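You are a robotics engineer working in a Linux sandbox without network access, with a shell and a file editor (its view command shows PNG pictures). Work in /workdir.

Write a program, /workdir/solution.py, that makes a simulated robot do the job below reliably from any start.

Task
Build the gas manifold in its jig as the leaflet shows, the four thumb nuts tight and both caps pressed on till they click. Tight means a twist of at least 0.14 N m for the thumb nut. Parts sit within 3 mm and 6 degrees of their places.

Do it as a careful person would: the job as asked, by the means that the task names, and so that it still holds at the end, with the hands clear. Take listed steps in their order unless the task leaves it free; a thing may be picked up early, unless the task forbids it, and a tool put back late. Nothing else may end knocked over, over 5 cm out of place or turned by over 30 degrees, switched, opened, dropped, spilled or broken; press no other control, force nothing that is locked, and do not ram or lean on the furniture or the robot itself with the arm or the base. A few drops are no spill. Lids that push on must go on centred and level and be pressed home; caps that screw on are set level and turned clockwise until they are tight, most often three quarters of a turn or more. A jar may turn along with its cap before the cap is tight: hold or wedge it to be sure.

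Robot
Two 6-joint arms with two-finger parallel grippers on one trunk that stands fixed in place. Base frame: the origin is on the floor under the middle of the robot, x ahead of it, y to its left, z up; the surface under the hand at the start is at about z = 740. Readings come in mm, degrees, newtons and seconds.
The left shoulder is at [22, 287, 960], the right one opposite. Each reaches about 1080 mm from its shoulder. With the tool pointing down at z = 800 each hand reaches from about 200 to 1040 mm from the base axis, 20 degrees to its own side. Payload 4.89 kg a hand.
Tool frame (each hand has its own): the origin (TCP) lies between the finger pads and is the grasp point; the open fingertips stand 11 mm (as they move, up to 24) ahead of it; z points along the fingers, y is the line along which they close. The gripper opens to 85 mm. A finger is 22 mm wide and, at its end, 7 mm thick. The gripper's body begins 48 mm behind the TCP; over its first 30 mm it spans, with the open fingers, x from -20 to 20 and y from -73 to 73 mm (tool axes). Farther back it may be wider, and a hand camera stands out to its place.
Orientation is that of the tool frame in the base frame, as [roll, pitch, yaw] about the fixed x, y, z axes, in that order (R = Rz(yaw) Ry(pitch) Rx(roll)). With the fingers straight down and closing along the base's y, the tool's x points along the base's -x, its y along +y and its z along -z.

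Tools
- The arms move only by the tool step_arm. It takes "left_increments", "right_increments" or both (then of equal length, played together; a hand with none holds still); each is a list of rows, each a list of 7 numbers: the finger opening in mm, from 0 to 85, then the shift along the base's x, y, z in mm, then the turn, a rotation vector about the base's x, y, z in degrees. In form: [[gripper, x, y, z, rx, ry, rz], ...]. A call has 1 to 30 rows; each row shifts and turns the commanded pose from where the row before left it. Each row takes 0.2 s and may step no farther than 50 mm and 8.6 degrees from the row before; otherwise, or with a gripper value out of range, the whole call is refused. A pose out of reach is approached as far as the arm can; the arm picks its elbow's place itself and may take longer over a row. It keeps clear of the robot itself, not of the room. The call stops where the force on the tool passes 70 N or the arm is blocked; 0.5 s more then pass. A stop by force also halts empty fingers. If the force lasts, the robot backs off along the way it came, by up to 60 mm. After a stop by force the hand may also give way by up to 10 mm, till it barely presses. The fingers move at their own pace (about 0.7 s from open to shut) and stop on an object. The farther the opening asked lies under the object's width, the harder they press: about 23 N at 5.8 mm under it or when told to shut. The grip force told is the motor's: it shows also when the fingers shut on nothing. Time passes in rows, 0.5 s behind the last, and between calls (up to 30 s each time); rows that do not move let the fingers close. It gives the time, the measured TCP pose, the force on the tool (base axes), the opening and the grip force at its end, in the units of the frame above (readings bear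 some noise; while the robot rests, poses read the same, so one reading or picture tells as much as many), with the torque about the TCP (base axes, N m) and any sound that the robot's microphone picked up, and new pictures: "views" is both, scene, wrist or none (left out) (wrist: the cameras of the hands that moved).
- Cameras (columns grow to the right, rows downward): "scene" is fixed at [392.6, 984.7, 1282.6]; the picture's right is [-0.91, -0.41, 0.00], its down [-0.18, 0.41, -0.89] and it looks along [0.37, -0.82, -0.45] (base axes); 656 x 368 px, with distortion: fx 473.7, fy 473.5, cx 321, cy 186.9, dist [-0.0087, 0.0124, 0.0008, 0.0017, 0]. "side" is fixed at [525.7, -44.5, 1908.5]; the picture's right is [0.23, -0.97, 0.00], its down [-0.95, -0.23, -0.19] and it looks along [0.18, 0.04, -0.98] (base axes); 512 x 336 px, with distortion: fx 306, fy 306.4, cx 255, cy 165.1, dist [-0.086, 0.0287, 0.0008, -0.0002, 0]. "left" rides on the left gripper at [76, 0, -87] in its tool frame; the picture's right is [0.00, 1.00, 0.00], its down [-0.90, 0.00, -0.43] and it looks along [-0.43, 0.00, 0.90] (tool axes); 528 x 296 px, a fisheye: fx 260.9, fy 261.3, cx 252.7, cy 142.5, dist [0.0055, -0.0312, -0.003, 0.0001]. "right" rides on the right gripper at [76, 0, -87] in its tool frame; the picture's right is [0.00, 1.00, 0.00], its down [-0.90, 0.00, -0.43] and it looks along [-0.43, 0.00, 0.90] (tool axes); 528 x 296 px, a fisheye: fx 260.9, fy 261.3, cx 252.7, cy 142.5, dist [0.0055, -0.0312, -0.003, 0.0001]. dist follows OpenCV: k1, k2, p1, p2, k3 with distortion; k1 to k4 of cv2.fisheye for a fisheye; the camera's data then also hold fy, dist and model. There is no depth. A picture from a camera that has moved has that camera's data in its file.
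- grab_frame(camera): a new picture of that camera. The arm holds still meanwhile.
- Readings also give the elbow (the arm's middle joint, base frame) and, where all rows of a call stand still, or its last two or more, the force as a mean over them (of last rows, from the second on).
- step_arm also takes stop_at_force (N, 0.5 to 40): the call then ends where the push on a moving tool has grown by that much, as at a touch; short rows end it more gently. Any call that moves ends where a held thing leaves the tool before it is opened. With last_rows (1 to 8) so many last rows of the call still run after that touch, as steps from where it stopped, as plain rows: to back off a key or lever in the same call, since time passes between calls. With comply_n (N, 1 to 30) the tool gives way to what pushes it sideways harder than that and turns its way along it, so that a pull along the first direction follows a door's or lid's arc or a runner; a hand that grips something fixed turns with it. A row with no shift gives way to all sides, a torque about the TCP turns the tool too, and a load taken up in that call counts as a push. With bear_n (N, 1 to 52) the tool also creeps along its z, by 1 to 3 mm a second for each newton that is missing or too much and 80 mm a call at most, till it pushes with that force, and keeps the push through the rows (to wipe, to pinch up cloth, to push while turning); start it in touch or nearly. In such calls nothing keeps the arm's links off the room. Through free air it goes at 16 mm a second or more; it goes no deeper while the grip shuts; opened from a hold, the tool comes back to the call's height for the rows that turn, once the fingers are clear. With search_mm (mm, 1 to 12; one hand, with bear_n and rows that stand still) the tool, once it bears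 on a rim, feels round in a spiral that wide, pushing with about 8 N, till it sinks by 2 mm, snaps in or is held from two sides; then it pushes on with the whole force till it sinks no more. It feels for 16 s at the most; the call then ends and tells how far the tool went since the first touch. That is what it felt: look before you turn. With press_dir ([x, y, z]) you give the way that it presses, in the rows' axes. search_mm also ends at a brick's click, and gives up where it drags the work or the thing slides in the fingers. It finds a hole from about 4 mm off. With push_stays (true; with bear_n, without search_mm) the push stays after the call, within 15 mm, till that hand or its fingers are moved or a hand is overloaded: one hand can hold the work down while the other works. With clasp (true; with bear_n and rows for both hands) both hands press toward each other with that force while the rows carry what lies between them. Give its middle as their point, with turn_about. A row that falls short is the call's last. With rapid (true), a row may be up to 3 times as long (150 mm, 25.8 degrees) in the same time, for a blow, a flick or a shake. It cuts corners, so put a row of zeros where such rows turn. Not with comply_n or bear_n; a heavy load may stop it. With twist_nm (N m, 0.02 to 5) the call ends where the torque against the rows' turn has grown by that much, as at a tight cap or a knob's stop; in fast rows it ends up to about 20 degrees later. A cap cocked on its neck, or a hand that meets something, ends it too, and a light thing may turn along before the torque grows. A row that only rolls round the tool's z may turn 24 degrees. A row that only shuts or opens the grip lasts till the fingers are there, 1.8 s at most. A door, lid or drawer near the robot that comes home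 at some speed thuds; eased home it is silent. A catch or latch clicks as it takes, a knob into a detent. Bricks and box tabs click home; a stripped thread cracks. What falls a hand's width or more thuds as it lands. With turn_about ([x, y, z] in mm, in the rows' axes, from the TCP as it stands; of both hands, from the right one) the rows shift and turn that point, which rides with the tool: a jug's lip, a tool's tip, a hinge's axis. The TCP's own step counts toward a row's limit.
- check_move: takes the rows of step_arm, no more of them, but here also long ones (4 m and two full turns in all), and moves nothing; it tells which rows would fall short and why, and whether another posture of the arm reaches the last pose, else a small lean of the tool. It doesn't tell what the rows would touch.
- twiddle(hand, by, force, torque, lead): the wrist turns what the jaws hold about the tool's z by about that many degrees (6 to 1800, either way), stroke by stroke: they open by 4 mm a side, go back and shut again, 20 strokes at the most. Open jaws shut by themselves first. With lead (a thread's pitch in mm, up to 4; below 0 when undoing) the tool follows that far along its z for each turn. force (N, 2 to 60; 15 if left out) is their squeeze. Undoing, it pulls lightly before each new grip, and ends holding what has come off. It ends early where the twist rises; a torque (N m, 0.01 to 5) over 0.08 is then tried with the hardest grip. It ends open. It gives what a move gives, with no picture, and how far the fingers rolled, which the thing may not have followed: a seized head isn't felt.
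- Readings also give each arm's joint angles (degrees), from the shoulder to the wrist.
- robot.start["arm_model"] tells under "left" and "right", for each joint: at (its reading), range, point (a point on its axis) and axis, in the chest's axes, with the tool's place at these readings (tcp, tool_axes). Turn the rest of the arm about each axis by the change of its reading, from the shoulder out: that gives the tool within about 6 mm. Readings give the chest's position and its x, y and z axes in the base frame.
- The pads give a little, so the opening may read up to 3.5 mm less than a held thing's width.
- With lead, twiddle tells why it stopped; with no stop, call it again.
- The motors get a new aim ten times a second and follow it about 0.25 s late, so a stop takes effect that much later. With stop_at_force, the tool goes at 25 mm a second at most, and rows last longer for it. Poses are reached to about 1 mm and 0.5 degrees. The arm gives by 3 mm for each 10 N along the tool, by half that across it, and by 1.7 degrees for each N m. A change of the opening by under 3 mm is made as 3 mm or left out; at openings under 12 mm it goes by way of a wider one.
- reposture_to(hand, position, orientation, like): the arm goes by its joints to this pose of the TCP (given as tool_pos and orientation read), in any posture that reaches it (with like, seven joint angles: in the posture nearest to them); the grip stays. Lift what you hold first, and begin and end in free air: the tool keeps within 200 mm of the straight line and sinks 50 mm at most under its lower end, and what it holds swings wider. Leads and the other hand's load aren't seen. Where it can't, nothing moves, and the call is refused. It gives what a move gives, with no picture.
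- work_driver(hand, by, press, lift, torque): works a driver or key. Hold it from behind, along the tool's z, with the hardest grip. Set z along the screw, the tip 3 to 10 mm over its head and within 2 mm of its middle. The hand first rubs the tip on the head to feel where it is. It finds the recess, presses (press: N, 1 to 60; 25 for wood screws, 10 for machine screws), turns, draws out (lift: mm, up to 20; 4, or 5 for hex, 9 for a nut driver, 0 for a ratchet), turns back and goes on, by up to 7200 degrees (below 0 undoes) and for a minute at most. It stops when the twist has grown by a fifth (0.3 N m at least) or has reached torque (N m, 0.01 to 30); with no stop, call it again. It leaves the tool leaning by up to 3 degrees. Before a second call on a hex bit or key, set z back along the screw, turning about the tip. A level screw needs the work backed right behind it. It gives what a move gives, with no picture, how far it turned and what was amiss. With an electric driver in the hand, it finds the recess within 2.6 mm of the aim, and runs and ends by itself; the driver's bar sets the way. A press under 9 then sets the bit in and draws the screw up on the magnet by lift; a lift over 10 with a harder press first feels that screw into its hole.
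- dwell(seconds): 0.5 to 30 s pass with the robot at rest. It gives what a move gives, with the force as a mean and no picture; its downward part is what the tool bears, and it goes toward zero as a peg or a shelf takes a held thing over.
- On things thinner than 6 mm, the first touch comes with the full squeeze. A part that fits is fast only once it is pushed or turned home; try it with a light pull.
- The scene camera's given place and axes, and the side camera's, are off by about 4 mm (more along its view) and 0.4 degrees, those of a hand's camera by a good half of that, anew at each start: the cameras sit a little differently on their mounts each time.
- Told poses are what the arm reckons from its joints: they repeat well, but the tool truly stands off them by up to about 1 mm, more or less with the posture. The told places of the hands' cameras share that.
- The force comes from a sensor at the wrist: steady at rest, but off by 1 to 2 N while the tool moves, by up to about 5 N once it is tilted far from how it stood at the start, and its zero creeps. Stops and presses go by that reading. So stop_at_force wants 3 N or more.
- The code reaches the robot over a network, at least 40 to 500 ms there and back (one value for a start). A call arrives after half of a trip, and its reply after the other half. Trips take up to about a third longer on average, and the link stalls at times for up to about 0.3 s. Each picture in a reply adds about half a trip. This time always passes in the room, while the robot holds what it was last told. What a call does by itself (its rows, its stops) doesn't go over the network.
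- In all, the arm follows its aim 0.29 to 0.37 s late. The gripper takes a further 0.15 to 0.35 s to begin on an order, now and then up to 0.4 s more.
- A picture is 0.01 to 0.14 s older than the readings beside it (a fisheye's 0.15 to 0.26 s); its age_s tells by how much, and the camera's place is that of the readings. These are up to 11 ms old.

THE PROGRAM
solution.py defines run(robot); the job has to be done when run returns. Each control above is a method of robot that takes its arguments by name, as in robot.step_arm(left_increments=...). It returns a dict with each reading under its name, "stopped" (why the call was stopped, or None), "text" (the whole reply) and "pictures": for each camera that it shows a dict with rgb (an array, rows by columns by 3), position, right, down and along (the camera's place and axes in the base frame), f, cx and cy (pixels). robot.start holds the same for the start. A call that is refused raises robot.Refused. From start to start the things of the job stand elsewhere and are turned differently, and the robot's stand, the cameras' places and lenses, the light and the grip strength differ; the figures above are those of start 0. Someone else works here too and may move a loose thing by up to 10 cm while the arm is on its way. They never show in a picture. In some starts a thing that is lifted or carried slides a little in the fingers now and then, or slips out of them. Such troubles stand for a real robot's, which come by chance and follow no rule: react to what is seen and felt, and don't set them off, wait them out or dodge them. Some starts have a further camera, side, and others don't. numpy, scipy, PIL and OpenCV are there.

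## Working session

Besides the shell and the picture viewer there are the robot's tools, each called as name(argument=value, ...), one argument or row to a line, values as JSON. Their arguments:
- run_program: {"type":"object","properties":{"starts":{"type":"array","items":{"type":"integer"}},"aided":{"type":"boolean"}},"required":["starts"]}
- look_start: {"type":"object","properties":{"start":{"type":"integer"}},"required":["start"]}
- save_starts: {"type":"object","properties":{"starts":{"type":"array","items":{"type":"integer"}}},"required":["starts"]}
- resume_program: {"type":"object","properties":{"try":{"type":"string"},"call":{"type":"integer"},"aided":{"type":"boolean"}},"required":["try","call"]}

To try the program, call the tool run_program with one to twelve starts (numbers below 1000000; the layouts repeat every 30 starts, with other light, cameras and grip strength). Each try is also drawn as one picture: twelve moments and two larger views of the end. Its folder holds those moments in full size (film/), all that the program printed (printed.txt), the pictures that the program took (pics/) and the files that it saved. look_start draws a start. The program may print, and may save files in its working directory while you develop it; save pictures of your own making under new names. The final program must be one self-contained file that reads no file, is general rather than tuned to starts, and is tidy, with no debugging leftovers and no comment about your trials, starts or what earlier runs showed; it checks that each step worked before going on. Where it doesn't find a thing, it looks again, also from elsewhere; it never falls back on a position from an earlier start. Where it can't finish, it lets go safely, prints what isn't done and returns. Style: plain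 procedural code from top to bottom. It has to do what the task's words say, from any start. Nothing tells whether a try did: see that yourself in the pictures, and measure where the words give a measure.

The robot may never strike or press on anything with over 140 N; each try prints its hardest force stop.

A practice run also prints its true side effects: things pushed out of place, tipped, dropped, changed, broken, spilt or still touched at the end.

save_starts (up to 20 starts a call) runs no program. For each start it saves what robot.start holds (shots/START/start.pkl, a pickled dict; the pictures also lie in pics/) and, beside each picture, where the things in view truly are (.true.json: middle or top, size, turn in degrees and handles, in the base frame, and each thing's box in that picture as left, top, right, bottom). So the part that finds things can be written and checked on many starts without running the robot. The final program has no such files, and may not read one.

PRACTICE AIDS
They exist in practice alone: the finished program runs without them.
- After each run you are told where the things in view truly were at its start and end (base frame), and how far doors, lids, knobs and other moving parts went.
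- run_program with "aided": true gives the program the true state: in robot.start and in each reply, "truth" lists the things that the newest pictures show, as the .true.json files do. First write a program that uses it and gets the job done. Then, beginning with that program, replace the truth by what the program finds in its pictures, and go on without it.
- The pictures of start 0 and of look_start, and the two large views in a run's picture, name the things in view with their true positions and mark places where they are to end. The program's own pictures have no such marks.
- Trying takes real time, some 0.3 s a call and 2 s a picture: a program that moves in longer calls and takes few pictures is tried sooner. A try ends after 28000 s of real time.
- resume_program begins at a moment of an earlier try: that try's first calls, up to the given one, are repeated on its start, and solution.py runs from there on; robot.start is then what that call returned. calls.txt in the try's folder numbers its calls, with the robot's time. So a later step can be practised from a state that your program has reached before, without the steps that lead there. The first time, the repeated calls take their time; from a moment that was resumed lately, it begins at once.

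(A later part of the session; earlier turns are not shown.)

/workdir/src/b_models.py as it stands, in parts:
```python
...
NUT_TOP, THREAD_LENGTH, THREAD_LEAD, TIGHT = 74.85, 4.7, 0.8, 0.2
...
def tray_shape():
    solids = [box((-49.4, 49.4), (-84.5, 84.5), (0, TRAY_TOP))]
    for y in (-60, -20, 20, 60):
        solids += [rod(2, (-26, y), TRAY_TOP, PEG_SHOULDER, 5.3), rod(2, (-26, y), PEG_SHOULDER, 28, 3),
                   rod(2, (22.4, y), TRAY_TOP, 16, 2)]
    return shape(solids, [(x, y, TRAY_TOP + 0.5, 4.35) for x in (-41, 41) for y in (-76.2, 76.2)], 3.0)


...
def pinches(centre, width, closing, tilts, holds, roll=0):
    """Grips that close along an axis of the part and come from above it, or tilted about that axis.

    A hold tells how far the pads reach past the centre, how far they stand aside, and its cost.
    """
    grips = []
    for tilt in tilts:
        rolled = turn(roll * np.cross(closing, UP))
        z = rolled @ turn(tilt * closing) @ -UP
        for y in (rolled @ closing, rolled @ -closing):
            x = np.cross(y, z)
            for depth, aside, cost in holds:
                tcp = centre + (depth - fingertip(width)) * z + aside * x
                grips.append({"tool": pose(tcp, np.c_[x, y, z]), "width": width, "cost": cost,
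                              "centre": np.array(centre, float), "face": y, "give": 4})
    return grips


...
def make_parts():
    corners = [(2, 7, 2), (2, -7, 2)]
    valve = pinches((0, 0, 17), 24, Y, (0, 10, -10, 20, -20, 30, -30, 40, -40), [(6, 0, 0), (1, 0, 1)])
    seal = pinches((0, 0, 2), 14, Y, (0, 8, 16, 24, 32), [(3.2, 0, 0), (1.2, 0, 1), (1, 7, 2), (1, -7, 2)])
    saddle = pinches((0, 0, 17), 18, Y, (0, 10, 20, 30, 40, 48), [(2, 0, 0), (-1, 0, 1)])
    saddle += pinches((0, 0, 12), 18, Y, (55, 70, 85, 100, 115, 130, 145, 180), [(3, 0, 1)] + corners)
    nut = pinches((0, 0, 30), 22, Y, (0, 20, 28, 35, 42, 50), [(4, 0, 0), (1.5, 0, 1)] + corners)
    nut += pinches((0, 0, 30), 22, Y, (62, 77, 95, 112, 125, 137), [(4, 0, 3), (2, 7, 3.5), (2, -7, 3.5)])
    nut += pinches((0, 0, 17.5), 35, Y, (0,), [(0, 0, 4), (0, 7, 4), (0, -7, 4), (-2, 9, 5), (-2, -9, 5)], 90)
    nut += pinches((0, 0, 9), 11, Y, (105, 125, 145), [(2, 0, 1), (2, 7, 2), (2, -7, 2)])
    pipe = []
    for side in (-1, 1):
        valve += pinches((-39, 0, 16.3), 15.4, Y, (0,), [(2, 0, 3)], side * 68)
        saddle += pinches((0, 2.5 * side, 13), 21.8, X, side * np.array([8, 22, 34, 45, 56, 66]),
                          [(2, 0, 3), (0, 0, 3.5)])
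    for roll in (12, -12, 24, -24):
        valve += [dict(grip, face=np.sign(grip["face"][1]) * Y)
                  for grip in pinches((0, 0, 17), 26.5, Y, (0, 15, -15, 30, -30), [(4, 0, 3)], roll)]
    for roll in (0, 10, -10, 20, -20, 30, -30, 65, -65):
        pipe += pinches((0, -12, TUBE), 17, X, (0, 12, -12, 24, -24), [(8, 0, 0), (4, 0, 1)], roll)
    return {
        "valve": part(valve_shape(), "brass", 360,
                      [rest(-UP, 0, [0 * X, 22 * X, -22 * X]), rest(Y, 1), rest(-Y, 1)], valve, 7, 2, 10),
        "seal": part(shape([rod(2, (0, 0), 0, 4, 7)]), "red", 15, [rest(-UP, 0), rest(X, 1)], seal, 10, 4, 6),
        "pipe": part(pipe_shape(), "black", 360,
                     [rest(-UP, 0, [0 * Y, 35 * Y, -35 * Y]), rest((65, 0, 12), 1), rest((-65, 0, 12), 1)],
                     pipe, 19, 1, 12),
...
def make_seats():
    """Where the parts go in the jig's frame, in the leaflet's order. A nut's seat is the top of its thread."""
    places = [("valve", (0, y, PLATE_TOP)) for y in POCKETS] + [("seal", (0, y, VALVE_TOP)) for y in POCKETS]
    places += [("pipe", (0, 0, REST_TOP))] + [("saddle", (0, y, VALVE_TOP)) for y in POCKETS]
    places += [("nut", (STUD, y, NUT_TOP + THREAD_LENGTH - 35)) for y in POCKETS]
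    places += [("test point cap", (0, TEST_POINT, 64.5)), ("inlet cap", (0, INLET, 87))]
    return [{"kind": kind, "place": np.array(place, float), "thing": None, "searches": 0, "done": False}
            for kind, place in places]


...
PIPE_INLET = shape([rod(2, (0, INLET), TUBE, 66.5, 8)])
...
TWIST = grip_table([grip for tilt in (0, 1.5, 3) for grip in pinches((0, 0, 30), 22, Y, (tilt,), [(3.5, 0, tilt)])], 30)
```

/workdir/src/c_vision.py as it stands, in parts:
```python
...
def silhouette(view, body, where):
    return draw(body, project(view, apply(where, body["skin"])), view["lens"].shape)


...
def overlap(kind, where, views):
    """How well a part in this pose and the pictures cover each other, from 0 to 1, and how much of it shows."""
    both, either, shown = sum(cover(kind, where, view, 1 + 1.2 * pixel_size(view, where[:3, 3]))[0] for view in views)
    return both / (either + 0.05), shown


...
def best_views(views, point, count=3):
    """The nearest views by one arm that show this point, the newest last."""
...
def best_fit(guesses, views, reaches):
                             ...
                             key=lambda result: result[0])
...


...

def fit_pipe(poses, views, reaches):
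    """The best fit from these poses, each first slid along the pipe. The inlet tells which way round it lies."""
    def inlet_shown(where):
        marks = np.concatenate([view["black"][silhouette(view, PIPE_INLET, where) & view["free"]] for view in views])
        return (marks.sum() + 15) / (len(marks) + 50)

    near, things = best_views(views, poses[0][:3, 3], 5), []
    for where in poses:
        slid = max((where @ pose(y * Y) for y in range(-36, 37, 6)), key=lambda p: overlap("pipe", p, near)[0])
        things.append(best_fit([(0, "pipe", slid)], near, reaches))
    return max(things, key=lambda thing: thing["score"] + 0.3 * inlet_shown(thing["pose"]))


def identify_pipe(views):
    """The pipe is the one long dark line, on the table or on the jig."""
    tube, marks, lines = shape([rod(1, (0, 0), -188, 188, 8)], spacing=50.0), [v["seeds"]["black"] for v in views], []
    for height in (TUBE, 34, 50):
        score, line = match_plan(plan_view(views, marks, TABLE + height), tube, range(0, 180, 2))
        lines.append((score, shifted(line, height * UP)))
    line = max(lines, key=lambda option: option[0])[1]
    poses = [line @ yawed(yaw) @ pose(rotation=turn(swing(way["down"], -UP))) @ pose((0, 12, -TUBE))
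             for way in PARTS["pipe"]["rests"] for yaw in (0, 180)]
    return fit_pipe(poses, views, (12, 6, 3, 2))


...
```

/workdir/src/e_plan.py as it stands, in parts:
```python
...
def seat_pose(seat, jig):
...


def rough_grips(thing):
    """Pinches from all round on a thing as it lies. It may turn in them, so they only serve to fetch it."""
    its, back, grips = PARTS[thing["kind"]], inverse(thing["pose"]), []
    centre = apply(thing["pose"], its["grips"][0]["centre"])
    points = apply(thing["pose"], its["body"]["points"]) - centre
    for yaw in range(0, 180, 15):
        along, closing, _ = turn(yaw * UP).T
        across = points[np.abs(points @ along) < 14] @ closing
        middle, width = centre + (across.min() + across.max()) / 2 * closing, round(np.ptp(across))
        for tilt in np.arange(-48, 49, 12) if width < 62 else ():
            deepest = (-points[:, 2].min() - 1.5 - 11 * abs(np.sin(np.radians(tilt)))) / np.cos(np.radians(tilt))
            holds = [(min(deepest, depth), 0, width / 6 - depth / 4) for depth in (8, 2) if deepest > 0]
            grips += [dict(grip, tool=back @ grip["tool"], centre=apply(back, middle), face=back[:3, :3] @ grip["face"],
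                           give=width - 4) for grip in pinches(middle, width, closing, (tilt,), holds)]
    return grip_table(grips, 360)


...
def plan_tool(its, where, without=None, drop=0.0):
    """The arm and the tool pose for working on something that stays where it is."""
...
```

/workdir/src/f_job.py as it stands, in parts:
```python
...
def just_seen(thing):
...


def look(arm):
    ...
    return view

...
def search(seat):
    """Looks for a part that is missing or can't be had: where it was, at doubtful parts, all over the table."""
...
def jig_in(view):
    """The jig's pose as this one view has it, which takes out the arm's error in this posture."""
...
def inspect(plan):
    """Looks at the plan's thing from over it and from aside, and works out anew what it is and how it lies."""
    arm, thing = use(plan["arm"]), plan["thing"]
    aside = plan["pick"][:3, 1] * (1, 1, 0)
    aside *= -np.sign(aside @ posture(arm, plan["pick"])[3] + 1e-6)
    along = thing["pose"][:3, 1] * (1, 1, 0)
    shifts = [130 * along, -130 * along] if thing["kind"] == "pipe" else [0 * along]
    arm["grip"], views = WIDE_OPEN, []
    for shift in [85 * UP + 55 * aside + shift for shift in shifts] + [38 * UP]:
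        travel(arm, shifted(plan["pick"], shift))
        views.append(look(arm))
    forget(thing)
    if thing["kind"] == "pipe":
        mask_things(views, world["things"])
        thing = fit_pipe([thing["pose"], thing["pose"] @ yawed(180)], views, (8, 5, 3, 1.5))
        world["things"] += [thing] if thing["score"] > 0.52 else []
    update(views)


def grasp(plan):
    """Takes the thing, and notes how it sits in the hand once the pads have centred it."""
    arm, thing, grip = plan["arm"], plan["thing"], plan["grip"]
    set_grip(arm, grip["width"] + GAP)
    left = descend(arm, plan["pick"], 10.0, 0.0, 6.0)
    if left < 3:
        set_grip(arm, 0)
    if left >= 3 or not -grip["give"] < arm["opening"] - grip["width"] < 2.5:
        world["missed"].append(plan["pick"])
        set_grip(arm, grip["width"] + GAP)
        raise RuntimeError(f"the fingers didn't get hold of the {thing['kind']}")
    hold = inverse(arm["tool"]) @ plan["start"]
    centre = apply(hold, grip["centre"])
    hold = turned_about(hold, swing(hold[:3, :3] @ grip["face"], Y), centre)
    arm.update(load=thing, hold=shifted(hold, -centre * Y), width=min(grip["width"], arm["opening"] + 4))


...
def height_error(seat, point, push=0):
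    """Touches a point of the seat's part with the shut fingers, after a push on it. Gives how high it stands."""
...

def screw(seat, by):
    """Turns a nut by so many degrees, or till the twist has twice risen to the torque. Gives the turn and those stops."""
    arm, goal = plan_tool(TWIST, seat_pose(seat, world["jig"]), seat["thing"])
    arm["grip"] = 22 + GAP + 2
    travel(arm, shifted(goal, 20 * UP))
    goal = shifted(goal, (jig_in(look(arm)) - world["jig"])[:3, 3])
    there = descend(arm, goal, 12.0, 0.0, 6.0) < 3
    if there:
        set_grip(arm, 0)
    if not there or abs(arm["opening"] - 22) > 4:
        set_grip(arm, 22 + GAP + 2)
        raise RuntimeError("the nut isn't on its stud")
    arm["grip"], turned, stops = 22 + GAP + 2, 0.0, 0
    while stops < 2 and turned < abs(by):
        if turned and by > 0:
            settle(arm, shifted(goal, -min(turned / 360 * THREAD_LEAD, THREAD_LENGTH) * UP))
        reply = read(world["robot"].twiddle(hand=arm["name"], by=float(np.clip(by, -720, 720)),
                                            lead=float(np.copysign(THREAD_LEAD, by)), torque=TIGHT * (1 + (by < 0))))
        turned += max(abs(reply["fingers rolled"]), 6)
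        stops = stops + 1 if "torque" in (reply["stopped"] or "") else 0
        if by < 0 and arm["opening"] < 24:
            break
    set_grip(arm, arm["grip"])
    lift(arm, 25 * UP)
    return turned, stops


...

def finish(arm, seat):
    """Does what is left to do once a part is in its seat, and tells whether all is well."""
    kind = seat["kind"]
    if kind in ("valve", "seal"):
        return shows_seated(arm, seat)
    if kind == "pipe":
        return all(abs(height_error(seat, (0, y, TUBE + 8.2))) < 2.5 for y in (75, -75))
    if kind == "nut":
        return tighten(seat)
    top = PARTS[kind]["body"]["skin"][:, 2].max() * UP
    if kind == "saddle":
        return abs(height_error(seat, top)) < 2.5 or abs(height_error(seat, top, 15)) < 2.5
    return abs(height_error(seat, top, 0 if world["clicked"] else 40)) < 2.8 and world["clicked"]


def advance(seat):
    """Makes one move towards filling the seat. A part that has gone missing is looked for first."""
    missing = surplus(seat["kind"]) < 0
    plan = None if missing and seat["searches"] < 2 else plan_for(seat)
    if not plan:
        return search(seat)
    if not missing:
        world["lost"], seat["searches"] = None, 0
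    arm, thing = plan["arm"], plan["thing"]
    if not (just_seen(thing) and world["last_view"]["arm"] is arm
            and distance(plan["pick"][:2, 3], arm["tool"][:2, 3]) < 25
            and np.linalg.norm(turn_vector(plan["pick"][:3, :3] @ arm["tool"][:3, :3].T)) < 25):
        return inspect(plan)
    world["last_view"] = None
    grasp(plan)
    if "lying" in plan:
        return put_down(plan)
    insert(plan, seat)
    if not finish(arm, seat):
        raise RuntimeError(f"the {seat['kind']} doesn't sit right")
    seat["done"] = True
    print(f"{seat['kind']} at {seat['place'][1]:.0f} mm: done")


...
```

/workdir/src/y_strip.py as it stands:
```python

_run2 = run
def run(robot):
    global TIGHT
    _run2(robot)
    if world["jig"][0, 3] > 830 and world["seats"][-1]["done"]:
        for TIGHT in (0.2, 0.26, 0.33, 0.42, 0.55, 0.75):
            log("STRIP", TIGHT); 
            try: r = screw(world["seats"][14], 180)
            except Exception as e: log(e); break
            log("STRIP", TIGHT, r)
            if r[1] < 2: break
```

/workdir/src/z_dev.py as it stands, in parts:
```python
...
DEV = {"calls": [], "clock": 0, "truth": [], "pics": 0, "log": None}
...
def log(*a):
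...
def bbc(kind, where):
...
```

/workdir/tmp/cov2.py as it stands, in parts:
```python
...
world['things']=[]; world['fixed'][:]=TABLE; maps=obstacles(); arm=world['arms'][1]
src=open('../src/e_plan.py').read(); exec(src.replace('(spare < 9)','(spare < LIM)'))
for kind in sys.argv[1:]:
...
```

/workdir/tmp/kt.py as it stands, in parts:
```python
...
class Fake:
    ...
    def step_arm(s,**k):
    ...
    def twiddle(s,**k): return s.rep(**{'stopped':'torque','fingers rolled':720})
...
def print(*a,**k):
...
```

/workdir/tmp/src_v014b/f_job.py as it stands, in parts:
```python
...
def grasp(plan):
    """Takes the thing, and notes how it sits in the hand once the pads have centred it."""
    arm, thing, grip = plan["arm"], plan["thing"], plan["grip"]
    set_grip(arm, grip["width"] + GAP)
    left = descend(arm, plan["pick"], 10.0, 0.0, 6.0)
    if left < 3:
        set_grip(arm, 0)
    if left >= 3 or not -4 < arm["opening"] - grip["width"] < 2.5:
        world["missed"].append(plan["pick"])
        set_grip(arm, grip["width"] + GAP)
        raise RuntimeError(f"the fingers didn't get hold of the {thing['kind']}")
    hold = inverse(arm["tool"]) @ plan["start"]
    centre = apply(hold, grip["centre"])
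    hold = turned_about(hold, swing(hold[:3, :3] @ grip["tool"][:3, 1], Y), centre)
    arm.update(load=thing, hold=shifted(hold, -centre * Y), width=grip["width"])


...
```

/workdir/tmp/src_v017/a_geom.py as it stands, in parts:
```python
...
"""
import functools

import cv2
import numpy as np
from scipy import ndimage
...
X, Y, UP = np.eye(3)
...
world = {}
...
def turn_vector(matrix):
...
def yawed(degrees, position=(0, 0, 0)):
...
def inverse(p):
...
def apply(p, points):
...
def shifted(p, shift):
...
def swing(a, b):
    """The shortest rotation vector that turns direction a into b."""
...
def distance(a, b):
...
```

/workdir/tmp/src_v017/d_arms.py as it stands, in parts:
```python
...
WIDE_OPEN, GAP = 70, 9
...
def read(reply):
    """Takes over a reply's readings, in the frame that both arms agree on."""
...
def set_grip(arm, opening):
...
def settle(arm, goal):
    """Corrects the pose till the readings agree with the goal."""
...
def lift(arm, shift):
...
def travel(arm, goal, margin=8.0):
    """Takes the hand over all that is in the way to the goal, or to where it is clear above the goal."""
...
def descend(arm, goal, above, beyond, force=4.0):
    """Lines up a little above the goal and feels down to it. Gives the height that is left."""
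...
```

View /workdir/tmp/a.png

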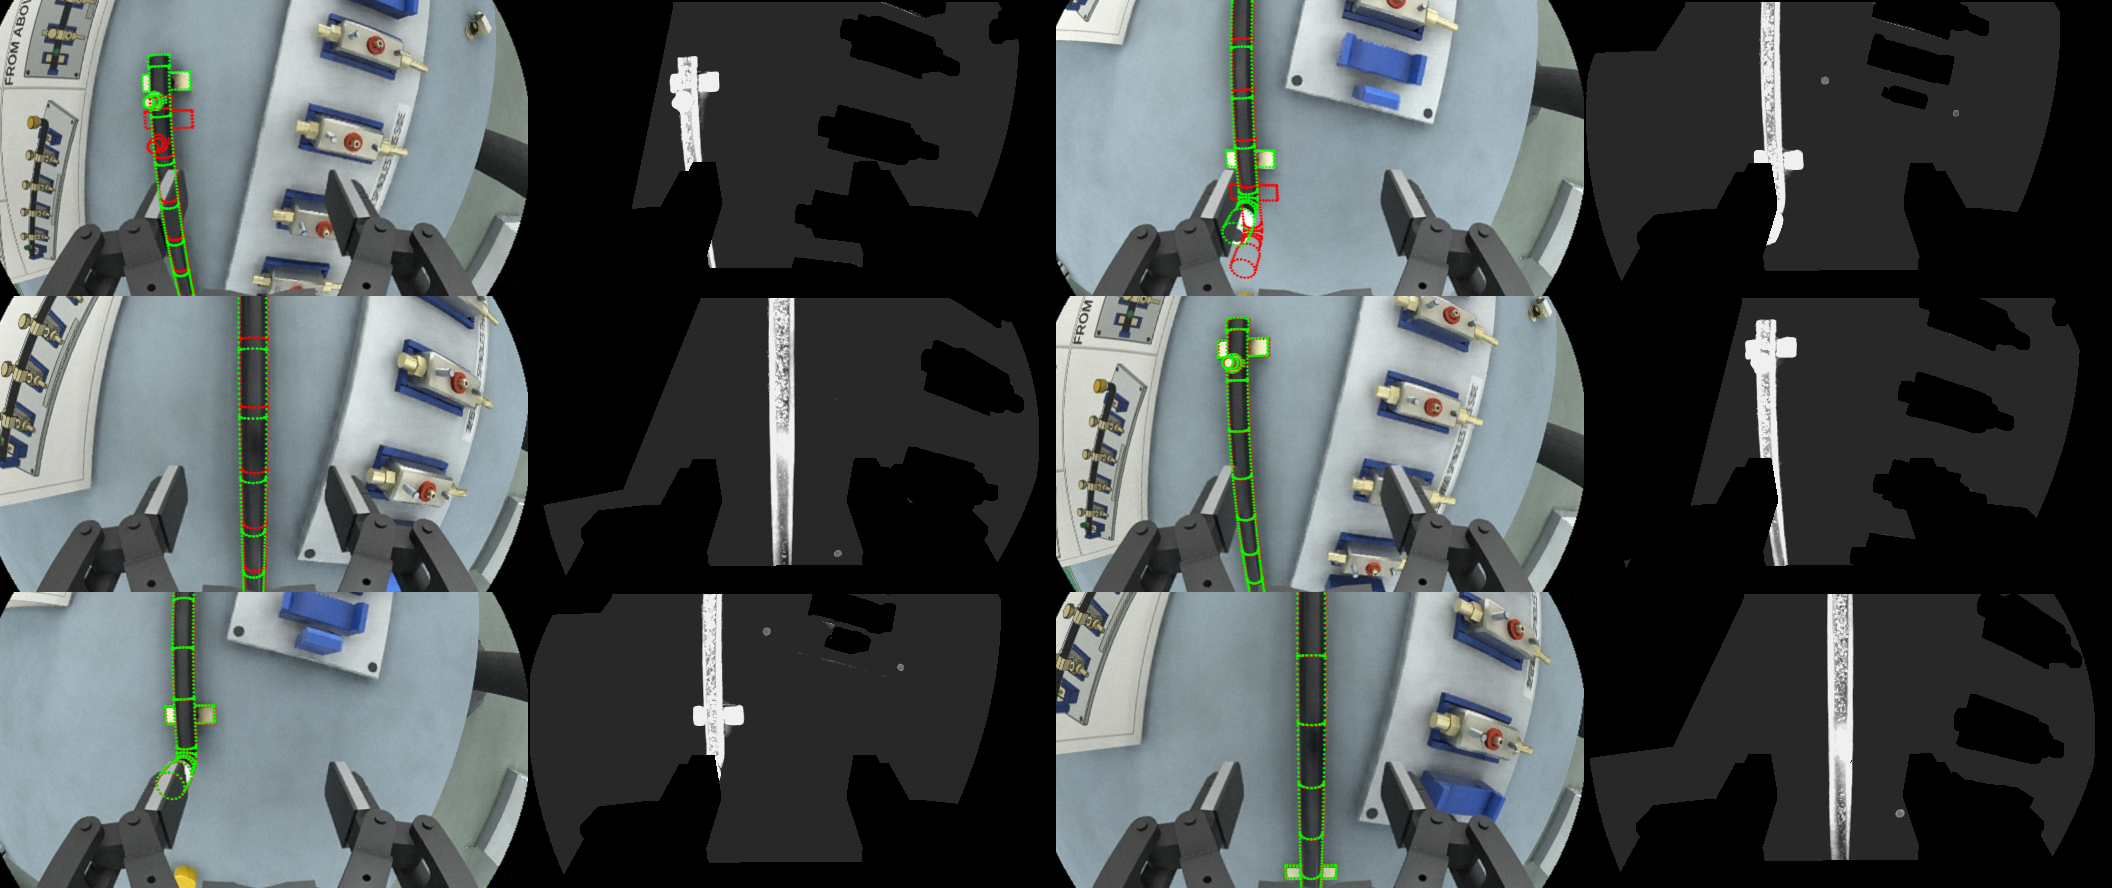

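```bash
cd /workdir; cat > tmp/lg.py <<'E'
import sys,re
for d in sys.argv[1:]:
    print('=====',d); L=open(f'/workdir/runs/{d}/log.txt').read().split('\n'); seg=[]
    for l in L:
        seg.append(l)
        if l.endswith('done') or 'built' in l or 'Not done' in l:
            odd=any(('##' in s and not s.endswith('done') and 'built' not in s) or 'search' in s or 'Traceback' in s for s in seg) or sum(' plan ' in s for s in seg)>4
            if odd:
                for s in seg:
                    if 'twiddle' in s or (' found ' in s and sum(s[:14]==u[:14] for u in seg)>5): continue
                    print(re.sub(r' +',' ',s)[:170])
            else:
                print(l[:60],'| left',[re.search(r'left (\S+)',s)[1] for s in seg if 'descend left' in s],'| hover',[re.sub(' +',' ',s.split('true-est')[-1])[:28] for s in seg if 'hover' in s and 'true-est' in s],[re.search(r"rolled': (\S+)\.",s)[1] for s in seg if 'twiddle' in s],'PRESS'*any('first touch' in s for s in seg),'relay'*any('relay' in s for s in seg))
            seg=[]
E
python tmp/lg.py 018_start24 018_start26; python tmp/lg.py 018_start14 | tail -n +48;  python tmp/lg.py 018_start1 | tail -8
```

```text
===== 018_start24
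[145 c75 p26] ## valve at 112 mm: done | left ['-0.1', '0.2'] | hover [' [-0.3 -0.9 0.9] tilt 0'] []  
[188 c104 p30] ## valve at 38 mm: done | left ['0.1', '-0.7'] | hover [' [-0.1 0.1 0.2] tilt 0'] []  
[239 c134 p34] ## valve at -38 mm: done | left ['-0.3', '3.2'] | hover [' [-0.6 -0.3 0.5] tilt 0'] [] PRESS 
[282 c156 p38] ## valve at -112 mm: done | left ['0.1', '3.8'] | hover [' [ 1.2 -0.8 -0.2] tilt 0'] [] PRESS 
[330 c186 p42] ## seal at 112 mm: done | left ['-0.2', '7.0'] | hover [' [ 1. -0.5 0.8] tilt 1'] [] PRESS 
[370 c211 p46] ## seal at 38 mm: done | left ['0.1', '0.3'] | hover [' [-0.3 -0.6 1.5] tilt 3'] []  
[410 c235 p50] ## seal at -38 mm: done | left ['0.5', '0.7'] | hover [' [-0.2 -0.8 1.7] tilt 7'] []  
[446 c259 p54] ## seal at -112 mm: done | left ['0.1', '-0.6'] | hover [' [-0. -1.3 1.5] tilt 7'] []  
[515 c302 p60] ## pipe at 0 mm: done | left ['-0.3', '-0.1', '0.3', '0.5'] | hover [' [0.1 0.4 0.3] tilt 0'] []  
[561 c333 p64] ## saddle at 112 mm: done | left ['-0.6', '6.4', '-0.2'] | hover [' [ 0.1 -0.5 -0.4] tilt 0'] []  
[614 c370 p68] ## saddle at 38 mm: done | left ['0.3', '5.5', '-0.2'] | hover [' [-0.9 -0.5 0.6] tilt 0'] []  
[681 c409 p72] ## saddle at -38 mm: done | left ['0.2', '7.0', '-0.2'] | hover [' [-0.2 -1.3 0.2] tilt 0'] []  
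[734 c443 p76] ## saddle at -112 mm: done | left ['0.7', '5.8', '0.2'] | hover [' [-0.4 -0.5 0.1] tilt 0'] []  
[987 c501 p81] ## nut at 112 mm: done | left ['-0.6', '-0.5', '0.1', '-3.7'] | hover [' [-0.1 -0.1 0.4] tilt 0'] ['720', '720', '720', '8', '1']  
[1270 c569 p86] ## nut at 38 mm: done | left ['-0.7', '-0.1', '-0.4', '-3.9'] | hover [' [ 0.7 -0.6 0.3] tilt 1'] ['720', '720', '720', '22', '1']  
[1531 c633 p91] ## nut at -38 mm: done | left ['0.4', '5.1', '0.3', '-4.2'] | hover [' [1.1 1.4 2. ] tilt 5'] ['720', '720', '720', '18', '1'] PRESS 
[1838 c720 p98] ## nut at -112 mm: done | left ['0.1', '-0.2', '-0.4', '-0.2', '-0.2', '-4.2'] | hover [' [ 0. -0.2 0.7] tilt 1'] ['720', '720', '720', '8', '1']  relay
[1888 c754 p102] ## test point cap at 146 mm: done | left ['0.2', '0.8', '0.4'] | hover [' [-0.1 -0.3 0. ] tilt 0'] []  
[1936 c785 p106] ## inlet cap at -197 mm: done | left ['-0.4', '-0.2', '-0.3'] | hover [' [-0.5 -0.6 -0.2] tilt 1'] []  
[1942 c787 p106] ## The manifold is built. | left [] | hover [] []  
===== 018_start26
[143 c69 p26] ## valve at 112 mm: done | left ['-0.1', '0.0'] | hover [' [-0.3 0.2 -0.2] tilt 0'] []  
[200 c96 p30] ## valve at 38 mm: done | left ['-0.6', '4.3'] | hover [' [-0.4 0. -3.9] tilt 2'] [] PRESS 
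[245 c124 p34] ## valve at -38 mm: done | left ['0.4', '-0.7'] | hover [' [-0.3 0.1 0.8] tilt 0'] []  
[289 c148 p38] ## valve at -112 mm: done | left ['-0.4', '1.0'] | hover [' [-0.3 -0. 2.6] tilt 2'] []  
[335 c174 p42] ## seal at 112 mm: done | left ['0.4', '0.1'] | hover [' [-1.1 -0.5 0.7] tilt 5'] []  
[396 c202 p48] ## seal at 38 mm: done | left ['0.2', '8.2'] | hover [' [-0.5 -0.5 0.1] tilt 1'] [] PRESS 
[456 c230 p52] ## seal at -38 mm: done | left ['-0.7', '6.5'] | hover [' [-0.7 -0.8 0.3] tilt 8'] [] PRESS 
[501 c259 p56] ## seal at -112 mm: done | left ['-0.2', '-1.0'] | hover [' [-0.6 -0.6 1. ] tilt 7'] []  
[636 c334 p65] ## pipe at 0 mm: done | left ['0.3', '-0.0', '0.4', '-0.0', '0.2', '0.2'] | hover [' [-0.1 0.5 0.3] tilt 0'] []  relay
[697 c372 p69] ## saddle at 112 mm: done | left ['-0.1', '6.2', '-0.3'] | hover [' [-0.5 0.3 0.2] tilt 0'] []  
[747 c403 p73] ## saddle at 38 mm: done | left ['0.5', '5.5', '-0.0'] | hover [' [ 0.4 0.6 -0.7] tilt 1'] []  
[815 c440 p77] ## saddle at -38 mm: done | left ['-0.3', '7.1', '-0.3'] | hover [' [-0.5 -0.1 -0.3] tilt 0'] []  
[815 c440 p77] plan direct 4.2 saddle [ 985. -284. 751.] tilt 0 s0.81 true-est [ 0.5 -0.1 0.6] tilt 0 | r [ 981. -277. 778.] tilt 20 cam 0.3 yaw -65 -> r [847. -50. 816.]
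[827 c446 p79] found saddle [ 986. -285. 752.] tilt 0 s0.90 true-est [-0.8 1.3 0.4] tilt 0 shown 1.00
[827 c446 p79] plan direct 3.3 saddle [ 986. -285. 752.] tilt 0 s0.90 true-est [-0.8 1.3 0.4] tilt 0 | r [ 983. -278. 778.] tilt 20 cam 0.3 yaw -65 -> r [847. -50. 816.] 
[839 c453 p79] descend left 0.6 lateral [0.1 0.4]
[840 c454 p79] grasp opening 18.0
[842 c455 p79] step_arm stopped in row 3 (right hand): the held thing left the tool; the commanded {}
[842 c455 p79] ## the saddle slipped out of the fingers
[844 c456 p79] search saddle 0 [ 985.2 -285.7 757.6]
[855 c462 p82] found saddle [ 987. -285. 752.] tilt 0 s0.88 true-est [ 0.1 -0.3 0.3] tilt 0 shown 1.00
[855 c462 p82] plan direct 4.3 saddle [ 987. -285. 752.] tilt 0 s0.88 true-est [ 0.1 -0.3 0.3] tilt 0 | r [ 984. -278. 778.] tilt 20 cam 0.3 yaw -64 -> r [847. -50. 816.]
[864 c466 p84] found saddle [ 988. -286. 751.] tilt 0 s0.90 true-est [-0.6 0.5 0.5] tilt 0 shown 1.00
[864 c466 p84] plan direct 3.4 saddle [ 988. -286. 751.] tilt 0 s0.90 true-est [-0.6 0.5 0.5] tilt 0 | r [ 984. -279. 778.] tilt 20 cam 0.3 yaw -65 -> r [847. -50. 816.] 
[873 c470 p84] descend left 0.8 lateral [0.1 0.4]
[874 c471 p84] grasp opening 18.0
[881 c475 p85] hover jig [-0.2 0.6 0.1] saddle [855. -51. 818.] tilt 0 s0.90 true-est [-0.9 -0.3 -0.3] tilt 0
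[892 c482 p85] descend left 5.5 lateral [ 0.7 -0.5]
[907 c493 p86] descend left -0.5 lateral [-0.6 -0.1]
[909 c494 p86] ## saddle at -112 mm: done
[1216 c563 p92] ## nut at 112 mm: done | left ['0.2', '10.2', '2.8', '-0.6', '-3.9'] | hover [' [ 1.6 0.7 -2.2] tilt 2', ' [ 0.8 -0.2 -2.4] tilt 1'] ['720', '720', '720', '8', '0'] PRESS 
[1475 c623 p97] ## nut at 38 mm: done | left ['-0.6', '-1.1', '0.3', '-3.9'] | hover [' [-0.6 0.1 0.8] tilt 1'] ['720', '720', '720', '8', '0']  
[1763 c691 p102] ## nut at -38 mm: done | left ['0.0', '-0.8', '0.4', '-3.8'] | hover [' [0.5 0.2 1. ] tilt 1'] ['720', '720', '720', '26', '0']  
[2038 c755 p107] ## nut at -112 mm: done | left ['0.2', '-1.1', '0.3', '-3.7'] | hover [' [-0.2 -0.1 1.3] tilt 1'] ['720', '720', '720', '26', '1']  
[2096 c790 p111] ## test point cap at 146 mm: done | left ['1.0', '1.6', '0.5'] | hover [] []  
[2154 c822 p115] ## inlet cap at -197 mm: done | left ['0.6', '0.3', '-1.1'] | hover [' [-0. 0.6 0. ] tilt 0'] []  
[2160 c824 p115] ## The manifold is built. | left [] | hover [] []  
[366 c199 p48] plan direct 9.0 valve [1025. 388. 760.] tilt 0 s0.88 true-est [0.8 0.6 0.2] tilt 0 | l [1018. 393. 776.] tilt 12 cam 0.0 yaw 118 -> l [855. 4. 788.] tilt 1
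[377 c204 p50] found valve [1025. 389. 759.] tilt 0 s0.87 true-est [0.5 0.3 0.5] tilt 0 shown 1.00
[377 c204 p50] plan direct 8.0 valve [1025. 389. 759.] tilt 0 s0.87 true-est [0.5 0.3 0.5] tilt 0 | l [1018. 393. 776.] tilt 12 cam -0.0 yaw 118 -> l [855. 4. 788.] tilt 
[388 c210 p50] descend left 0.0 lateral [ 0.2 -0.2]
[390 c211 p50] grasp opening 25.5
[397 c215 p51] hover jig [-0.8 0.6 0.5] valve [848. -0. 788.] tilt 0 s0.87 true-est [ 0.3 -0.9 -0.6] tilt 4
[405 c220 p51] descend left 0.2 lateral [ 0.4 -0.2]
[410 c224 p52] seated True valve [847. -1. 772.] tilt 0 s0.87 true-est [-0.4 -0.4 0. ] tilt 0
[410 c224 p52] ## valve at -112 mm: done
[455 c253 p56] ## seal at 112 mm: done | left ['0.2', '-0.3'] | hover [' [ 0.8 0.2 -0.2] tilt 0'] []  
[455 c253 p56] plan direct 4.1 seal [ 863. -285. 764.] tilt 0 s0.82 true-est [ 0.6 0.5 -0. ] tilt 0 | r [ 857. -285. 786.] tilt 16 cam 0.3 yaw -0 -> r [849. 146. 802.] ti
[464 c258 p58] found seal [ 865. -285. 764.] tilt 0 s0.88 true-est [-0.6 0.1 0.1] tilt 0 shown 1.00
[464 c258 p58] plan direct 4.4 seal [ 865. -285. 764.] tilt 0 s0.88 true-est [-0.6 0.1 0.1] tilt 0 | r [ 866. -279. 786.] tilt 16 cam 0.3 yaw -105 -> r [849. 146. 802.] t
[473 c263 p60] found seal [ 863. -286. 764.] tilt 0 s0.88 true-est [0.8 0.9 0.1] tilt 0 shown 1.00
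[473 c263 p60] plan direct 4.1 seal [ 863. -286. 764.] tilt 0 s0.88 true-est [0.8 0.9 0.1] tilt 0 | r [ 858. -289. 786.] tilt 16 cam 0.3 yaw 30 -> r [849. 146. 802.] tilt
[482 c267 p62] found seal [ 864. -285. 764.] tilt 0 s0.88 true-est [-0.3 -0.1 0.1] tilt 0 shown 1.00
[482 c267 p62] plan direct 4.2 seal [ 864. -285. 764.] tilt 0 s0.88 true-est [-0.3 -0.1 0.1] tilt 0 | r [ 863. -279. 786.] tilt 16 cam 0.3 yaw -75 -> r [849. 146. 802.] t
[489 c271 p64] found seal [ 864. -286. 764.] tilt 0 s0.89 true-est [-0.1 0.9 0.1] tilt 0 shown 1.00
[489 c271 p64] plan direct 4.1 seal [ 864. -286. 764.] tilt 0 s0.89 true-est [-0.1 0.9 0.1] tilt 0 | r [ 859. -283. 786.] tilt 16 cam 0.3 yaw -30 -> r [849. 146. 802.] ti
[495 c275 p66] found seal [ 864. -285. 764.] tilt 0 s0.88 true-est [-0.3 0.4 0.1] tilt 0 shown 1.00
[495 c275 p66] plan direct 4.2 seal [ 864. -285. 764.] tilt 0 s0.88 true-est [-0.3 0.4 0.1] tilt 0 | r [ 863. -279. 786.] tilt 16 cam 0.3 yaw -75 -> r [849. 146. 802.] ti
[501 c279 p68] found seal [ 864. -286. 764.] tilt 0 s0.89 true-est [0.1 1.1 0.1] tilt 0 shown 1.00
[501 c279 p68] plan direct 4.1 seal [ 864. -286. 764.] tilt 0 s0.89 true-est [0.1 1.1 0.1] tilt 0 | r [ 859. -291. 786.] tilt 16 cam 0.3 yaw 45 -> r [849. 146. 802.] tilt
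[508 c283 p70] found seal [ 864. -285. 764.] tilt 0 s0.88 true-est [-0. -0.3 0.1] tilt 0 shown 1.00
[508 c283 p70] plan direct 3.5 seal [ 864. -285. 764.] tilt 0 s0.88 true-est [-0. -0.3 0.1] tilt 0 | r [ 861. -290. 786.] tilt 16 cam 0.3 yaw 60 -> r [849. 146. 802.] til
[520 c289 p70] descend left 1.0 lateral [ 0.5 -0.1]
[522 c290 p70] grasp opening 13.2
[529 c294 p71] hover jig [ 0.6 0.8 -0.6] seal [855. 150. 799.] tilt 0 s0.88 true-est [ 1.2 0.3 -0.1] tilt 1
[535 c298 p71] descend left 9.8 lateral [ 0.1 -0.2]
[539 c299 p71] step_arm stopped in row 4 (right hand): it sank and bears again, or is held from two {'the right tool went since the first touch': [-1.4, -0.2, -8.0]}
[545 c303 p72] seated True seal [855. 149. 780.] tilt 0 s0.88 true-est [0.2 0.5 0. ] tilt 0
[545 c303 p72] ## seal at 38 mm: done
[584 c328 p76] ## seal at -38 mm: done | left ['0.8', '0.2'] | hover [' [-0.7 -1.2 1.6] tilt 1'] []  
[623 c353 p80] ## seal at -112 mm: done | left ['0.7', '0.2'] | hover [' [-0.7 0.1 1.6] tilt 6'] []  
[702 c403 p86] ## pipe at 0 mm: done | left ['-0.8', '0.8', '-0.3', '-0.2'] | hover [' [0.2 1.5 0.7] tilt 0'] []  
[702 c403 p86] plan direct 2.0 saddle [742. 116. 752.] tilt 0 s0.88 true-est [0.8 0.4 0.3] tilt 0 | l [742. 116. 779.] tilt 0 cam -0.0 yaw -17 -> l [855. 224. 817.] tilt 
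[709 c408 p88] found saddle [743. 116. 752.] tilt 0 s0.88 true-est [0.1 0.1 0.4] tilt 0 shown 1.00
[709 c408 p88] plan direct 1.0 saddle [743. 116. 752.] tilt 0 s0.88 true-est [0.1 0.1 0.4] tilt 0 | l [743. 116. 779.] tilt 0 cam -0.0 yaw -18 -> l [855. 224. 817.] tilt 
[717 c412 p88] descend left 0.7 lateral [0.4 0.1]
[719 c413 p88] grasp opening 18.0
[723 c415 p88] step_arm stopped in row 7 (left hand): the held thing left the tool; the commanded p {}
[723 c415 p88] ## the saddle slipped out of the fingers
[724 c416 p88] search saddle 0 [834.3 204.2 817.7]
[737 c422 p91] found saddle [730. 207. 752.] tilt 136 s0.75 true-est [ 1. 1. -0.3] tilt 134 shown 1.00
[737 c422 p91] plan direct 2.1 saddle [764. 26. 752.] tilt 0 s0.85 true-est [-0.1 -0.2 0.2] tilt 0 | l [764. 26. 779.] tilt 0 cam -0.0 yaw -94 -> l [855. 224. 817.] tilt 
[742 c426 p93] found saddle [764. 26. 752.] tilt 0 s0.84 true-est [0.1 0.3 0.4] tilt 0 shown 1.00
[742 c426 p93] plan direct 1.2 saddle [764. 26. 752.] tilt 0 s0.84 true-est [0.1 0.3 0.4] tilt 0 | l [764. 26. 779.] tilt 0 cam 0.0 yaw -94 -> l [855. 224. 817.] tilt 0 c
[750 c430 p93] descend left 0.6 lateral [ 0. -0.2]
[752 c431 p93] grasp opening 18.0
[759 c435 p94] hover jig [-0.3 0.1 0.4] saddle [854. 225. 818.] tilt 1 s0.84 true-est [-1.1 -0.7 0. ] tilt 1
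[765 c438 p94] descend left 4.7 lateral [0.5 0.4]
[781 c450 p95] descend left -0.8 lateral [-0.1 -0.2]
[782 c451 p95] ## saddle at 112 mm: done
[830 c480 p99] ## saddle at 38 mm: done | left ['-0.2', '5.5', '-0.5'] | hover [' [-1. 0.3 -0. ] tilt 1'] []  
[899 c521 p103] ## saddle at -38 mm: done | left ['-0.4', '7.1', '-0.8'] | hover [' [-0.1 -0.5 0.2] tilt 0'] []  
[996 c579 p109] ## saddle at -112 mm: done | left ['0.1', '-0.7', '0.6', '6.3', '-0.5'] | hover [' [-0.1 -0.3 -0.5] tilt 1'] []  relay
[1268 c641 p114] ## nut at 112 mm: done | left ['-0.0', '-1.3', '-0.7', '-4.1'] | hover [' [-0.2 -0.7 1.1] tilt 0'] ['720', '720', '720', '8', '6']  
[1543 c700 p119] ## nut at 38 mm: done | left ['-0.1', '-0.7', '-0.6', '-3.7'] | hover [' [ 0.9 -0.4 1. ] tilt 1'] ['720', '720', '720', '44', '18']  
[1825 c763 p124] ## nut at -38 mm: done | left ['0.8', '0.1', '0.4', '-3.6'] | hover [' [ 0.7 -0.4 0.2] tilt 1'] ['720', '720', '720', '41', '8']  
[2138 c843 p131] ## nut at -112 mm: done | left ['-0.1', '0.2', '0.4', '-0.7', '0.3', '-4.4'] | hover [' [-0.1 -0.7 0.5] tilt 1'] ['720', '720', '720', '41', '28']  relay
[2194 c877 p135] ## test point cap at 146 mm: done | left ['-0.7', '1.4', '-0.1'] | hover [] []  
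[2255 c913 p139] ## inlet cap at -197 mm: done | left ['0.5', '0.3', '-0.6'] | hover [' [-0.4 -0.9 0.1] tilt 0'] []  
[2261 c915 p139] ## The manifold is built. | left [] | hover [] []  
[1297 c677 p164] ## saddle at -112 mm: done | left ['0.0', '6.0', '-0.2'] | hover [' [-1.3 -0.2 1. ] tilt 1'] []  
[1592 c747 p169] ## nut at 112 mm: done | left ['-0.3', '7.7', '0.8', '-3.6'] | hover [' [ 0.8 1.3 -0. ] tilt 0'] ['720', '720', '720', '8', '1'] PRESS 
[1879 c810 p174] ## nut at 38 mm: done | left ['-0.4', '6.3', '0.3', '-4.6'] | hover [' [0.1 0.3 1.3] tilt 1'] ['720', '720', '720', '8', '0'] PRESS 
[2205 c893 p181] ## nut at -38 mm: done | left ['-0.6', '-0.2', '0.7', '0.1', '-0.2', '-4.0'] | hover [' [-0.5 0.9 0.3] tilt 1'] ['720', '720', '720', '19', '1']  relay
[2543 c979 p188] ## nut at -112 mm: done | left ['-0.4', '-0.4', '0.5', '-0.2', '0.1', '-3.9'] | hover [' [-0.8 0.8 0.5] tilt 1'] ['720', '720', '720', '8', '1']  relay
[2613 c1019 p192] ## test point cap at 146 mm: done | left ['0.1', '1.4', '0.5'] | hover [' [-0.3 0.8 0.1] tilt 0'] []  
[2683 c1055 p196] ## inlet cap at -197 mm: done | left ['0.9', '0.3', '-1.5'] | hover [' [-1.1 1.2 -0.1] tilt 1'] []  
[2689 c1057 p196] ## The manifold is built. | left [] | hover [] []  
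```

```bash
cd /workdir && python - <<'E'
def sub(f,a,b):
    s=open(f).read(); assert s.count(a)==1,(f,a,s.count(a))
    open(f,'w').write(s.replace(a,b))
def between(f,a,b,new):
    s=open(f).read(); i=s.index(a); j=s.index(b,i); open(f,'w').write(s[:i]+new+s[j:])
f='src/b_models.py'
sub(f,'PEG_SHOULDER, 5.3)','PEG_SHOULDER, 4.3)')
sub(f,'[(3.2, 0, 0), (1.2, 0, 1), (1, 7, 2), (1, -7, 2)]','[(3.2, 0, 0), (1.2, 0, 3), (1, 7, 3), (1, -7, 3)]')
between(f,'    for roll in (12, -12, 24, -24):','    for roll in (0, 10','')
sub(f,'"centre": np.array(centre, float), "face": y, "give": 4})','"centre": np.array(centre, float), "give": 4})')
sub(f,'''"thing": None, "searches": 0, "done": False}
            for kind, place in places]''','''"thing": None, "searches": 0, "looks": 0, "done": False}
            for kind, place in places]''')
f='src/e_plan.py'
sub(f,'''centre=apply(back, middle), face=back[:3, :3] @ grip["face"],
                           give=width - 4) for grip in pinches(middle, width, closing, (tilt,), holds)]''','''centre=apply(back, middle), give=width - 4)
                      for grip in pinches(middle, width, closing, (tilt,), holds)]''')
f='src/c_vision.py'
between(f,'def fit_pipe','def identify_pipe','''def fit_pipe(poses, near, views, reaches):
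    """The best fit in the near views from these poses, each first slid about. The inlet tells which way it lies."""
    def inlet_shown(where):
        marks = np.concatenate([view["black"][silhouette(view, PIPE_INLET, where) & view["free"]] for view in views])
        return (marks.sum() + 15) / (len(marks) + 50)

    things = []
    for where in poses:
        for way in (np.cross(where[:3, 1], UP) / 2, where[:3, 1]):
            where = max((shifted(where, shift * way) for shift in range(-36, 37, 6)),
                        key=lambda option: overlap("pipe", option, near)[0])
        things.append(best_fit([(0, "pipe", where)], near, reaches))
    return max(things, key=lambda thing: thing["score"] + 0.3 * inlet_shown(thing["pose"]))


''')
sub(f,'return fit_pipe(poses, views, (12, 6, 3, 2))','return fit_pipe(poses, best_views(views, line[:3, 3], 5), views, (12, 6, 3, 2))')
f='src/f_job.py'
sub(f,'yawed(180)], views, (8, 5, 3, 1.5))','yawed(180)], views, views, (8, 5, 3, 1.5))')
sub(f,'swing(hold[:3, :3] @ grip["face"], Y)','swing(hold[:3, :3] @ grip["tool"][:3, 1], Y)')
between(f,'def screw','def finish','''def holds_fast(stopped):
    """Whether a twiddle ended at the torque, or with the fingers slipping at a twist that is enough."""
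    slip = re.search(r"at about (\\d+\\.\\d+) N m", stopped or "")
    return float(slip[1]) >= 0.16 if slip else "torque" in (stopped or "")


def screw(seat, turned, by):
    """Turns a nut on from so many degrees by more. Gives how far it is on, and whether it twice held fast."""
    def following(tool):
        return shifted(tool, -np.clip(turned / 360 * THREAD_LEAD, 0, THREAD_LENGTH - 1) * UP)

    arm, goal = plan_tool(TWIST, seat_pose(seat, world["jig"]), seat["thing"])
    arm["grip"] = opening = 22 + GAP + 2
    travel(arm, shifted(goal, 20 * UP))
    goal = shifted(goal, (jig_in(look(arm)) - world["jig"])[:3, 3])
    there = descend(arm, following(goal), 14.0, 0.0, 6.0) < 3
    set_grip(arm, 0 if there else opening)
    if abs(arm["opening"] - 22) > 4:
        set_grip(arm, opening)
        raise RuntimeError("the nut isn't on its stud")
    arm["grip"], end, stops = opening, turned + by, 0
    while stops < 2 and (end - turned) * by > 0:
        reply = read(world["robot"].twiddle(hand=arm["name"], by=math.copysign(720, by),
                                            lead=math.copysign(THREAD_LEAD, by), torque=TIGHT if by > 0 else 2 * TIGHT))
        turned += math.copysign(max(abs(reply["fingers rolled"]), 1), by)
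        stops = stops + 1 if holds_fast(reply["stopped"]) else 0
        if by < 0 and arm["opening"] < 24:
            break
        settle(arm, following(goal))
    set_grip(arm, opening)
    lift(arm, 25 * UP)
    return turned, stops == 2


def tighten(seat):
    """Screws a nut down till it is tight. One that binds early or never does is undone and started again."""
    thread = 360 * THREAD_LENGTH / THREAD_LEAD
    for _ in range(2):
        turned, fast = screw(seat, 0, thread + 1080)
        if fast and height_error(seat, 35 * UP) < -THREAD_LENGTH / 2 + 1.5 * (turned > 0.85 * thread):
            return True
        screw(seat, turned, -turned - 360)
    return False


''')
sub(f,'''    return abs(height_error(seat, top, 0 if world["clicked"] else 40)) < 2.8 and world["clicked"]''','''    return abs(height_error(seat, top, 0 if world["clicked"] else 40)) < (2.8 if world["clicked"] else 1.2)''')
sub(f,'''    if not (just_seen(thing) and world["last_view"]["arm"] is arm
            and distance(plan["pick"][:2, 3], arm["tool"][:2, 3]) < 25
            and np.linalg.norm(turn_vector(plan["pick"][:3, :3] @ arm["tool"][:3, :3].T)) < 25):
        return inspect(plan)
    world["last_view"] = None
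''','''    near = distance(plan["pick"][:2, 3], arm["tool"][:2, 3]) < 25 and \\
        np.linalg.norm(turn_vector(plan["pick"][:3, :3] @ arm["tool"][:3, :3].T)) < 25
    if not (just_seen(thing) and world["last_view"]["arm"] is arm and (near or seat["looks"] > 2)):
        seat["looks"] += 1
        return inspect(plan)
    if not near:
        travel(arm, shifted(plan["pick"], 38 * UP))
    world["last_view"], seat["looks"] = None, 0
''')
sub('src/a_geom.py','import functools\n','import functools\nimport math\nimport re\n')
E
rm src/y_strip.py
cat > src/y_drop.py <<'E'

import random
DROP = {"valve": 0.4, "seal": 0.4, "pipe": 0.4, "saddle": 0.6, "nut": 0.6, "test point cap": 0.7, "inlet cap": 0.7}
_insert0, _follow0 = insert, follow
def insert(plan, seat):
    if "rng" not in DEV: DEV["rng"] = random.Random(int(world["jig"][1, 3] * 1000))
    if not seat.get("tried"):
        seat["tried"] = True
        DEV["drop"] = DEV["rng"].random() < DROP[seat["kind"]]
    try: _insert0(plan, seat)
    finally: DEV["drop"] = False
def follow(arm, route, stride=45.0):
    if DEV.get("drop") and arm["load"] and distance(route[0, :2], route[-1, :2]) > 30:
        DEV["drop"] = False
        r = DEV["rng"]; d = np.linalg.norm(route[:, :2] - route[-1, :2], axis=1)
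        back = r.uniform(0, 70) if r.random() < 0.75 else r.uniform(0, d[0])
        k = max(int(np.abs(d - back).argmin()), 1)
        _follow0(arm, route[:k + 1], stride)
        log("DROP", arm["load"]["kind"], apply(inverse(world["jig"]), bbc(arm["load"]["kind"], arm["load"]["pose"])))
        name = arm["name"] + "_increments"
        world["robot"].step_arm(**{name: [[float(arm["opening"] + 8), 0, 0, 0, 0, 0, 0]] * 2})
        set_grip(arm, 0)
        route = route[k:]
        if len(route) < 2: return
    _follow0(arm, route, stride)
E
cd tmp; export OMP_NUM_THREADS=1 OPENBLAS_NUM_THREADS=1; sed -i 's/fit_pipe(\[pipe\[.pose.\],pipe\[.pose.\]@yawed(180)\],W,/fit_pipe([pipe["pose"],pipe["pose"]@yawed(180)],W,W,/' t11.py; python t11.py | tail -4
(python st.py $(seq 0 2 29) > o1.txt 2>&1 &  python st.py $(seq 1 2 29) > o2.txt 2>&1; wait); cat o1.txt o2.txt | sort -n | cut -c1-150
```

```text
0.7630369067192078 [974.41 170.47 739.74] [975.31 169.4  739.75]
[np.float32(0.6), np.float32(0.61), np.float32(0.62), np.float32(0.64), np.float32(0.68), np.float32(0.74), np.float32(0.76), np.float32(0.71), np.float32(0.65), np.float32(0.61), np.float32(0.6), np.float32(0.59), np.float32(0.58)]
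0.7617794275283813 [974.43 170.21 739.7 ] [975.31 169.4  739.75]
[np.float32(0.62), np.float32(0.62), np.float32(0.62), np.float32(0.64), np.float32(0.68), np.float32(0.73), np.float32(0.76), np.float32(0.71), np.float32(0.65), np.float32(0.6), np.float32(0.59), np.float32(0.58), np.float32(0.58)]
0 19  True missed [] t 7.8
1 19  True missed [] t 7.7
2 19 pipe0.66 True missed [] t 8.0
3 19  True missed [] t 8.0
4 19 test0.70<[990. 232. 748.] tilt 0 true manifold pipe [ 60.5 133.4 -24.6] 0> True missed [] t 7.9
5 19  True missed [] t 7.5
6 19 pipe0.69 True missed [] t 8.0
7 19  True missed [] t 7.9
8 19  True missed [] t 7.7
9 19 pipe0.69 True missed [] t 7.5
10 19 pipe0.67 test0.68 True missed [] t 9.6
11 19 nut0.68 nut0.70 True missed [] t 12.3
12 19 pipe0.69 True missed [] t 8.5
13 19 nut0.68<[ 753. -356.  749.] tilt 78 true thumb nut [ 2.5  4.4 -0.1] 77> True missed [] t 8.3
14 19 nut0.81<[1033.  -93.  751.] tilt 90 true thumb nut [-1.4  0.4  1.9] 77> True missed [] t 7.8
15 19 pipe0.68 True missed [] t 8.4
16 19 nut0.69 True missed [] t 8.3
17 19  True missed [] t 7.7
18 19  True missed [] t 7.8
19 19  True missed [] t 8.8
20 19 pipe0.69 True missed [] t 8.1
21 19  True missed [] t 8.0
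22 19  True missed [] t 10.8
23 19  True missed [] t 11.2
24 19 pipe0.66 nut0.80<[ 783. -110.  751.] tilt 90 true thumb nut [ 1.1  0.1 -2. ] 96> True missed [] t 10.6
25 19  True missed [] t 10.4
26 19  True missed [] t 10.8
27 19  True missed [] t 10.8
28 19 pipe0.69 True missed [] t 10.5
29 19  True missed [] t 10.9
```

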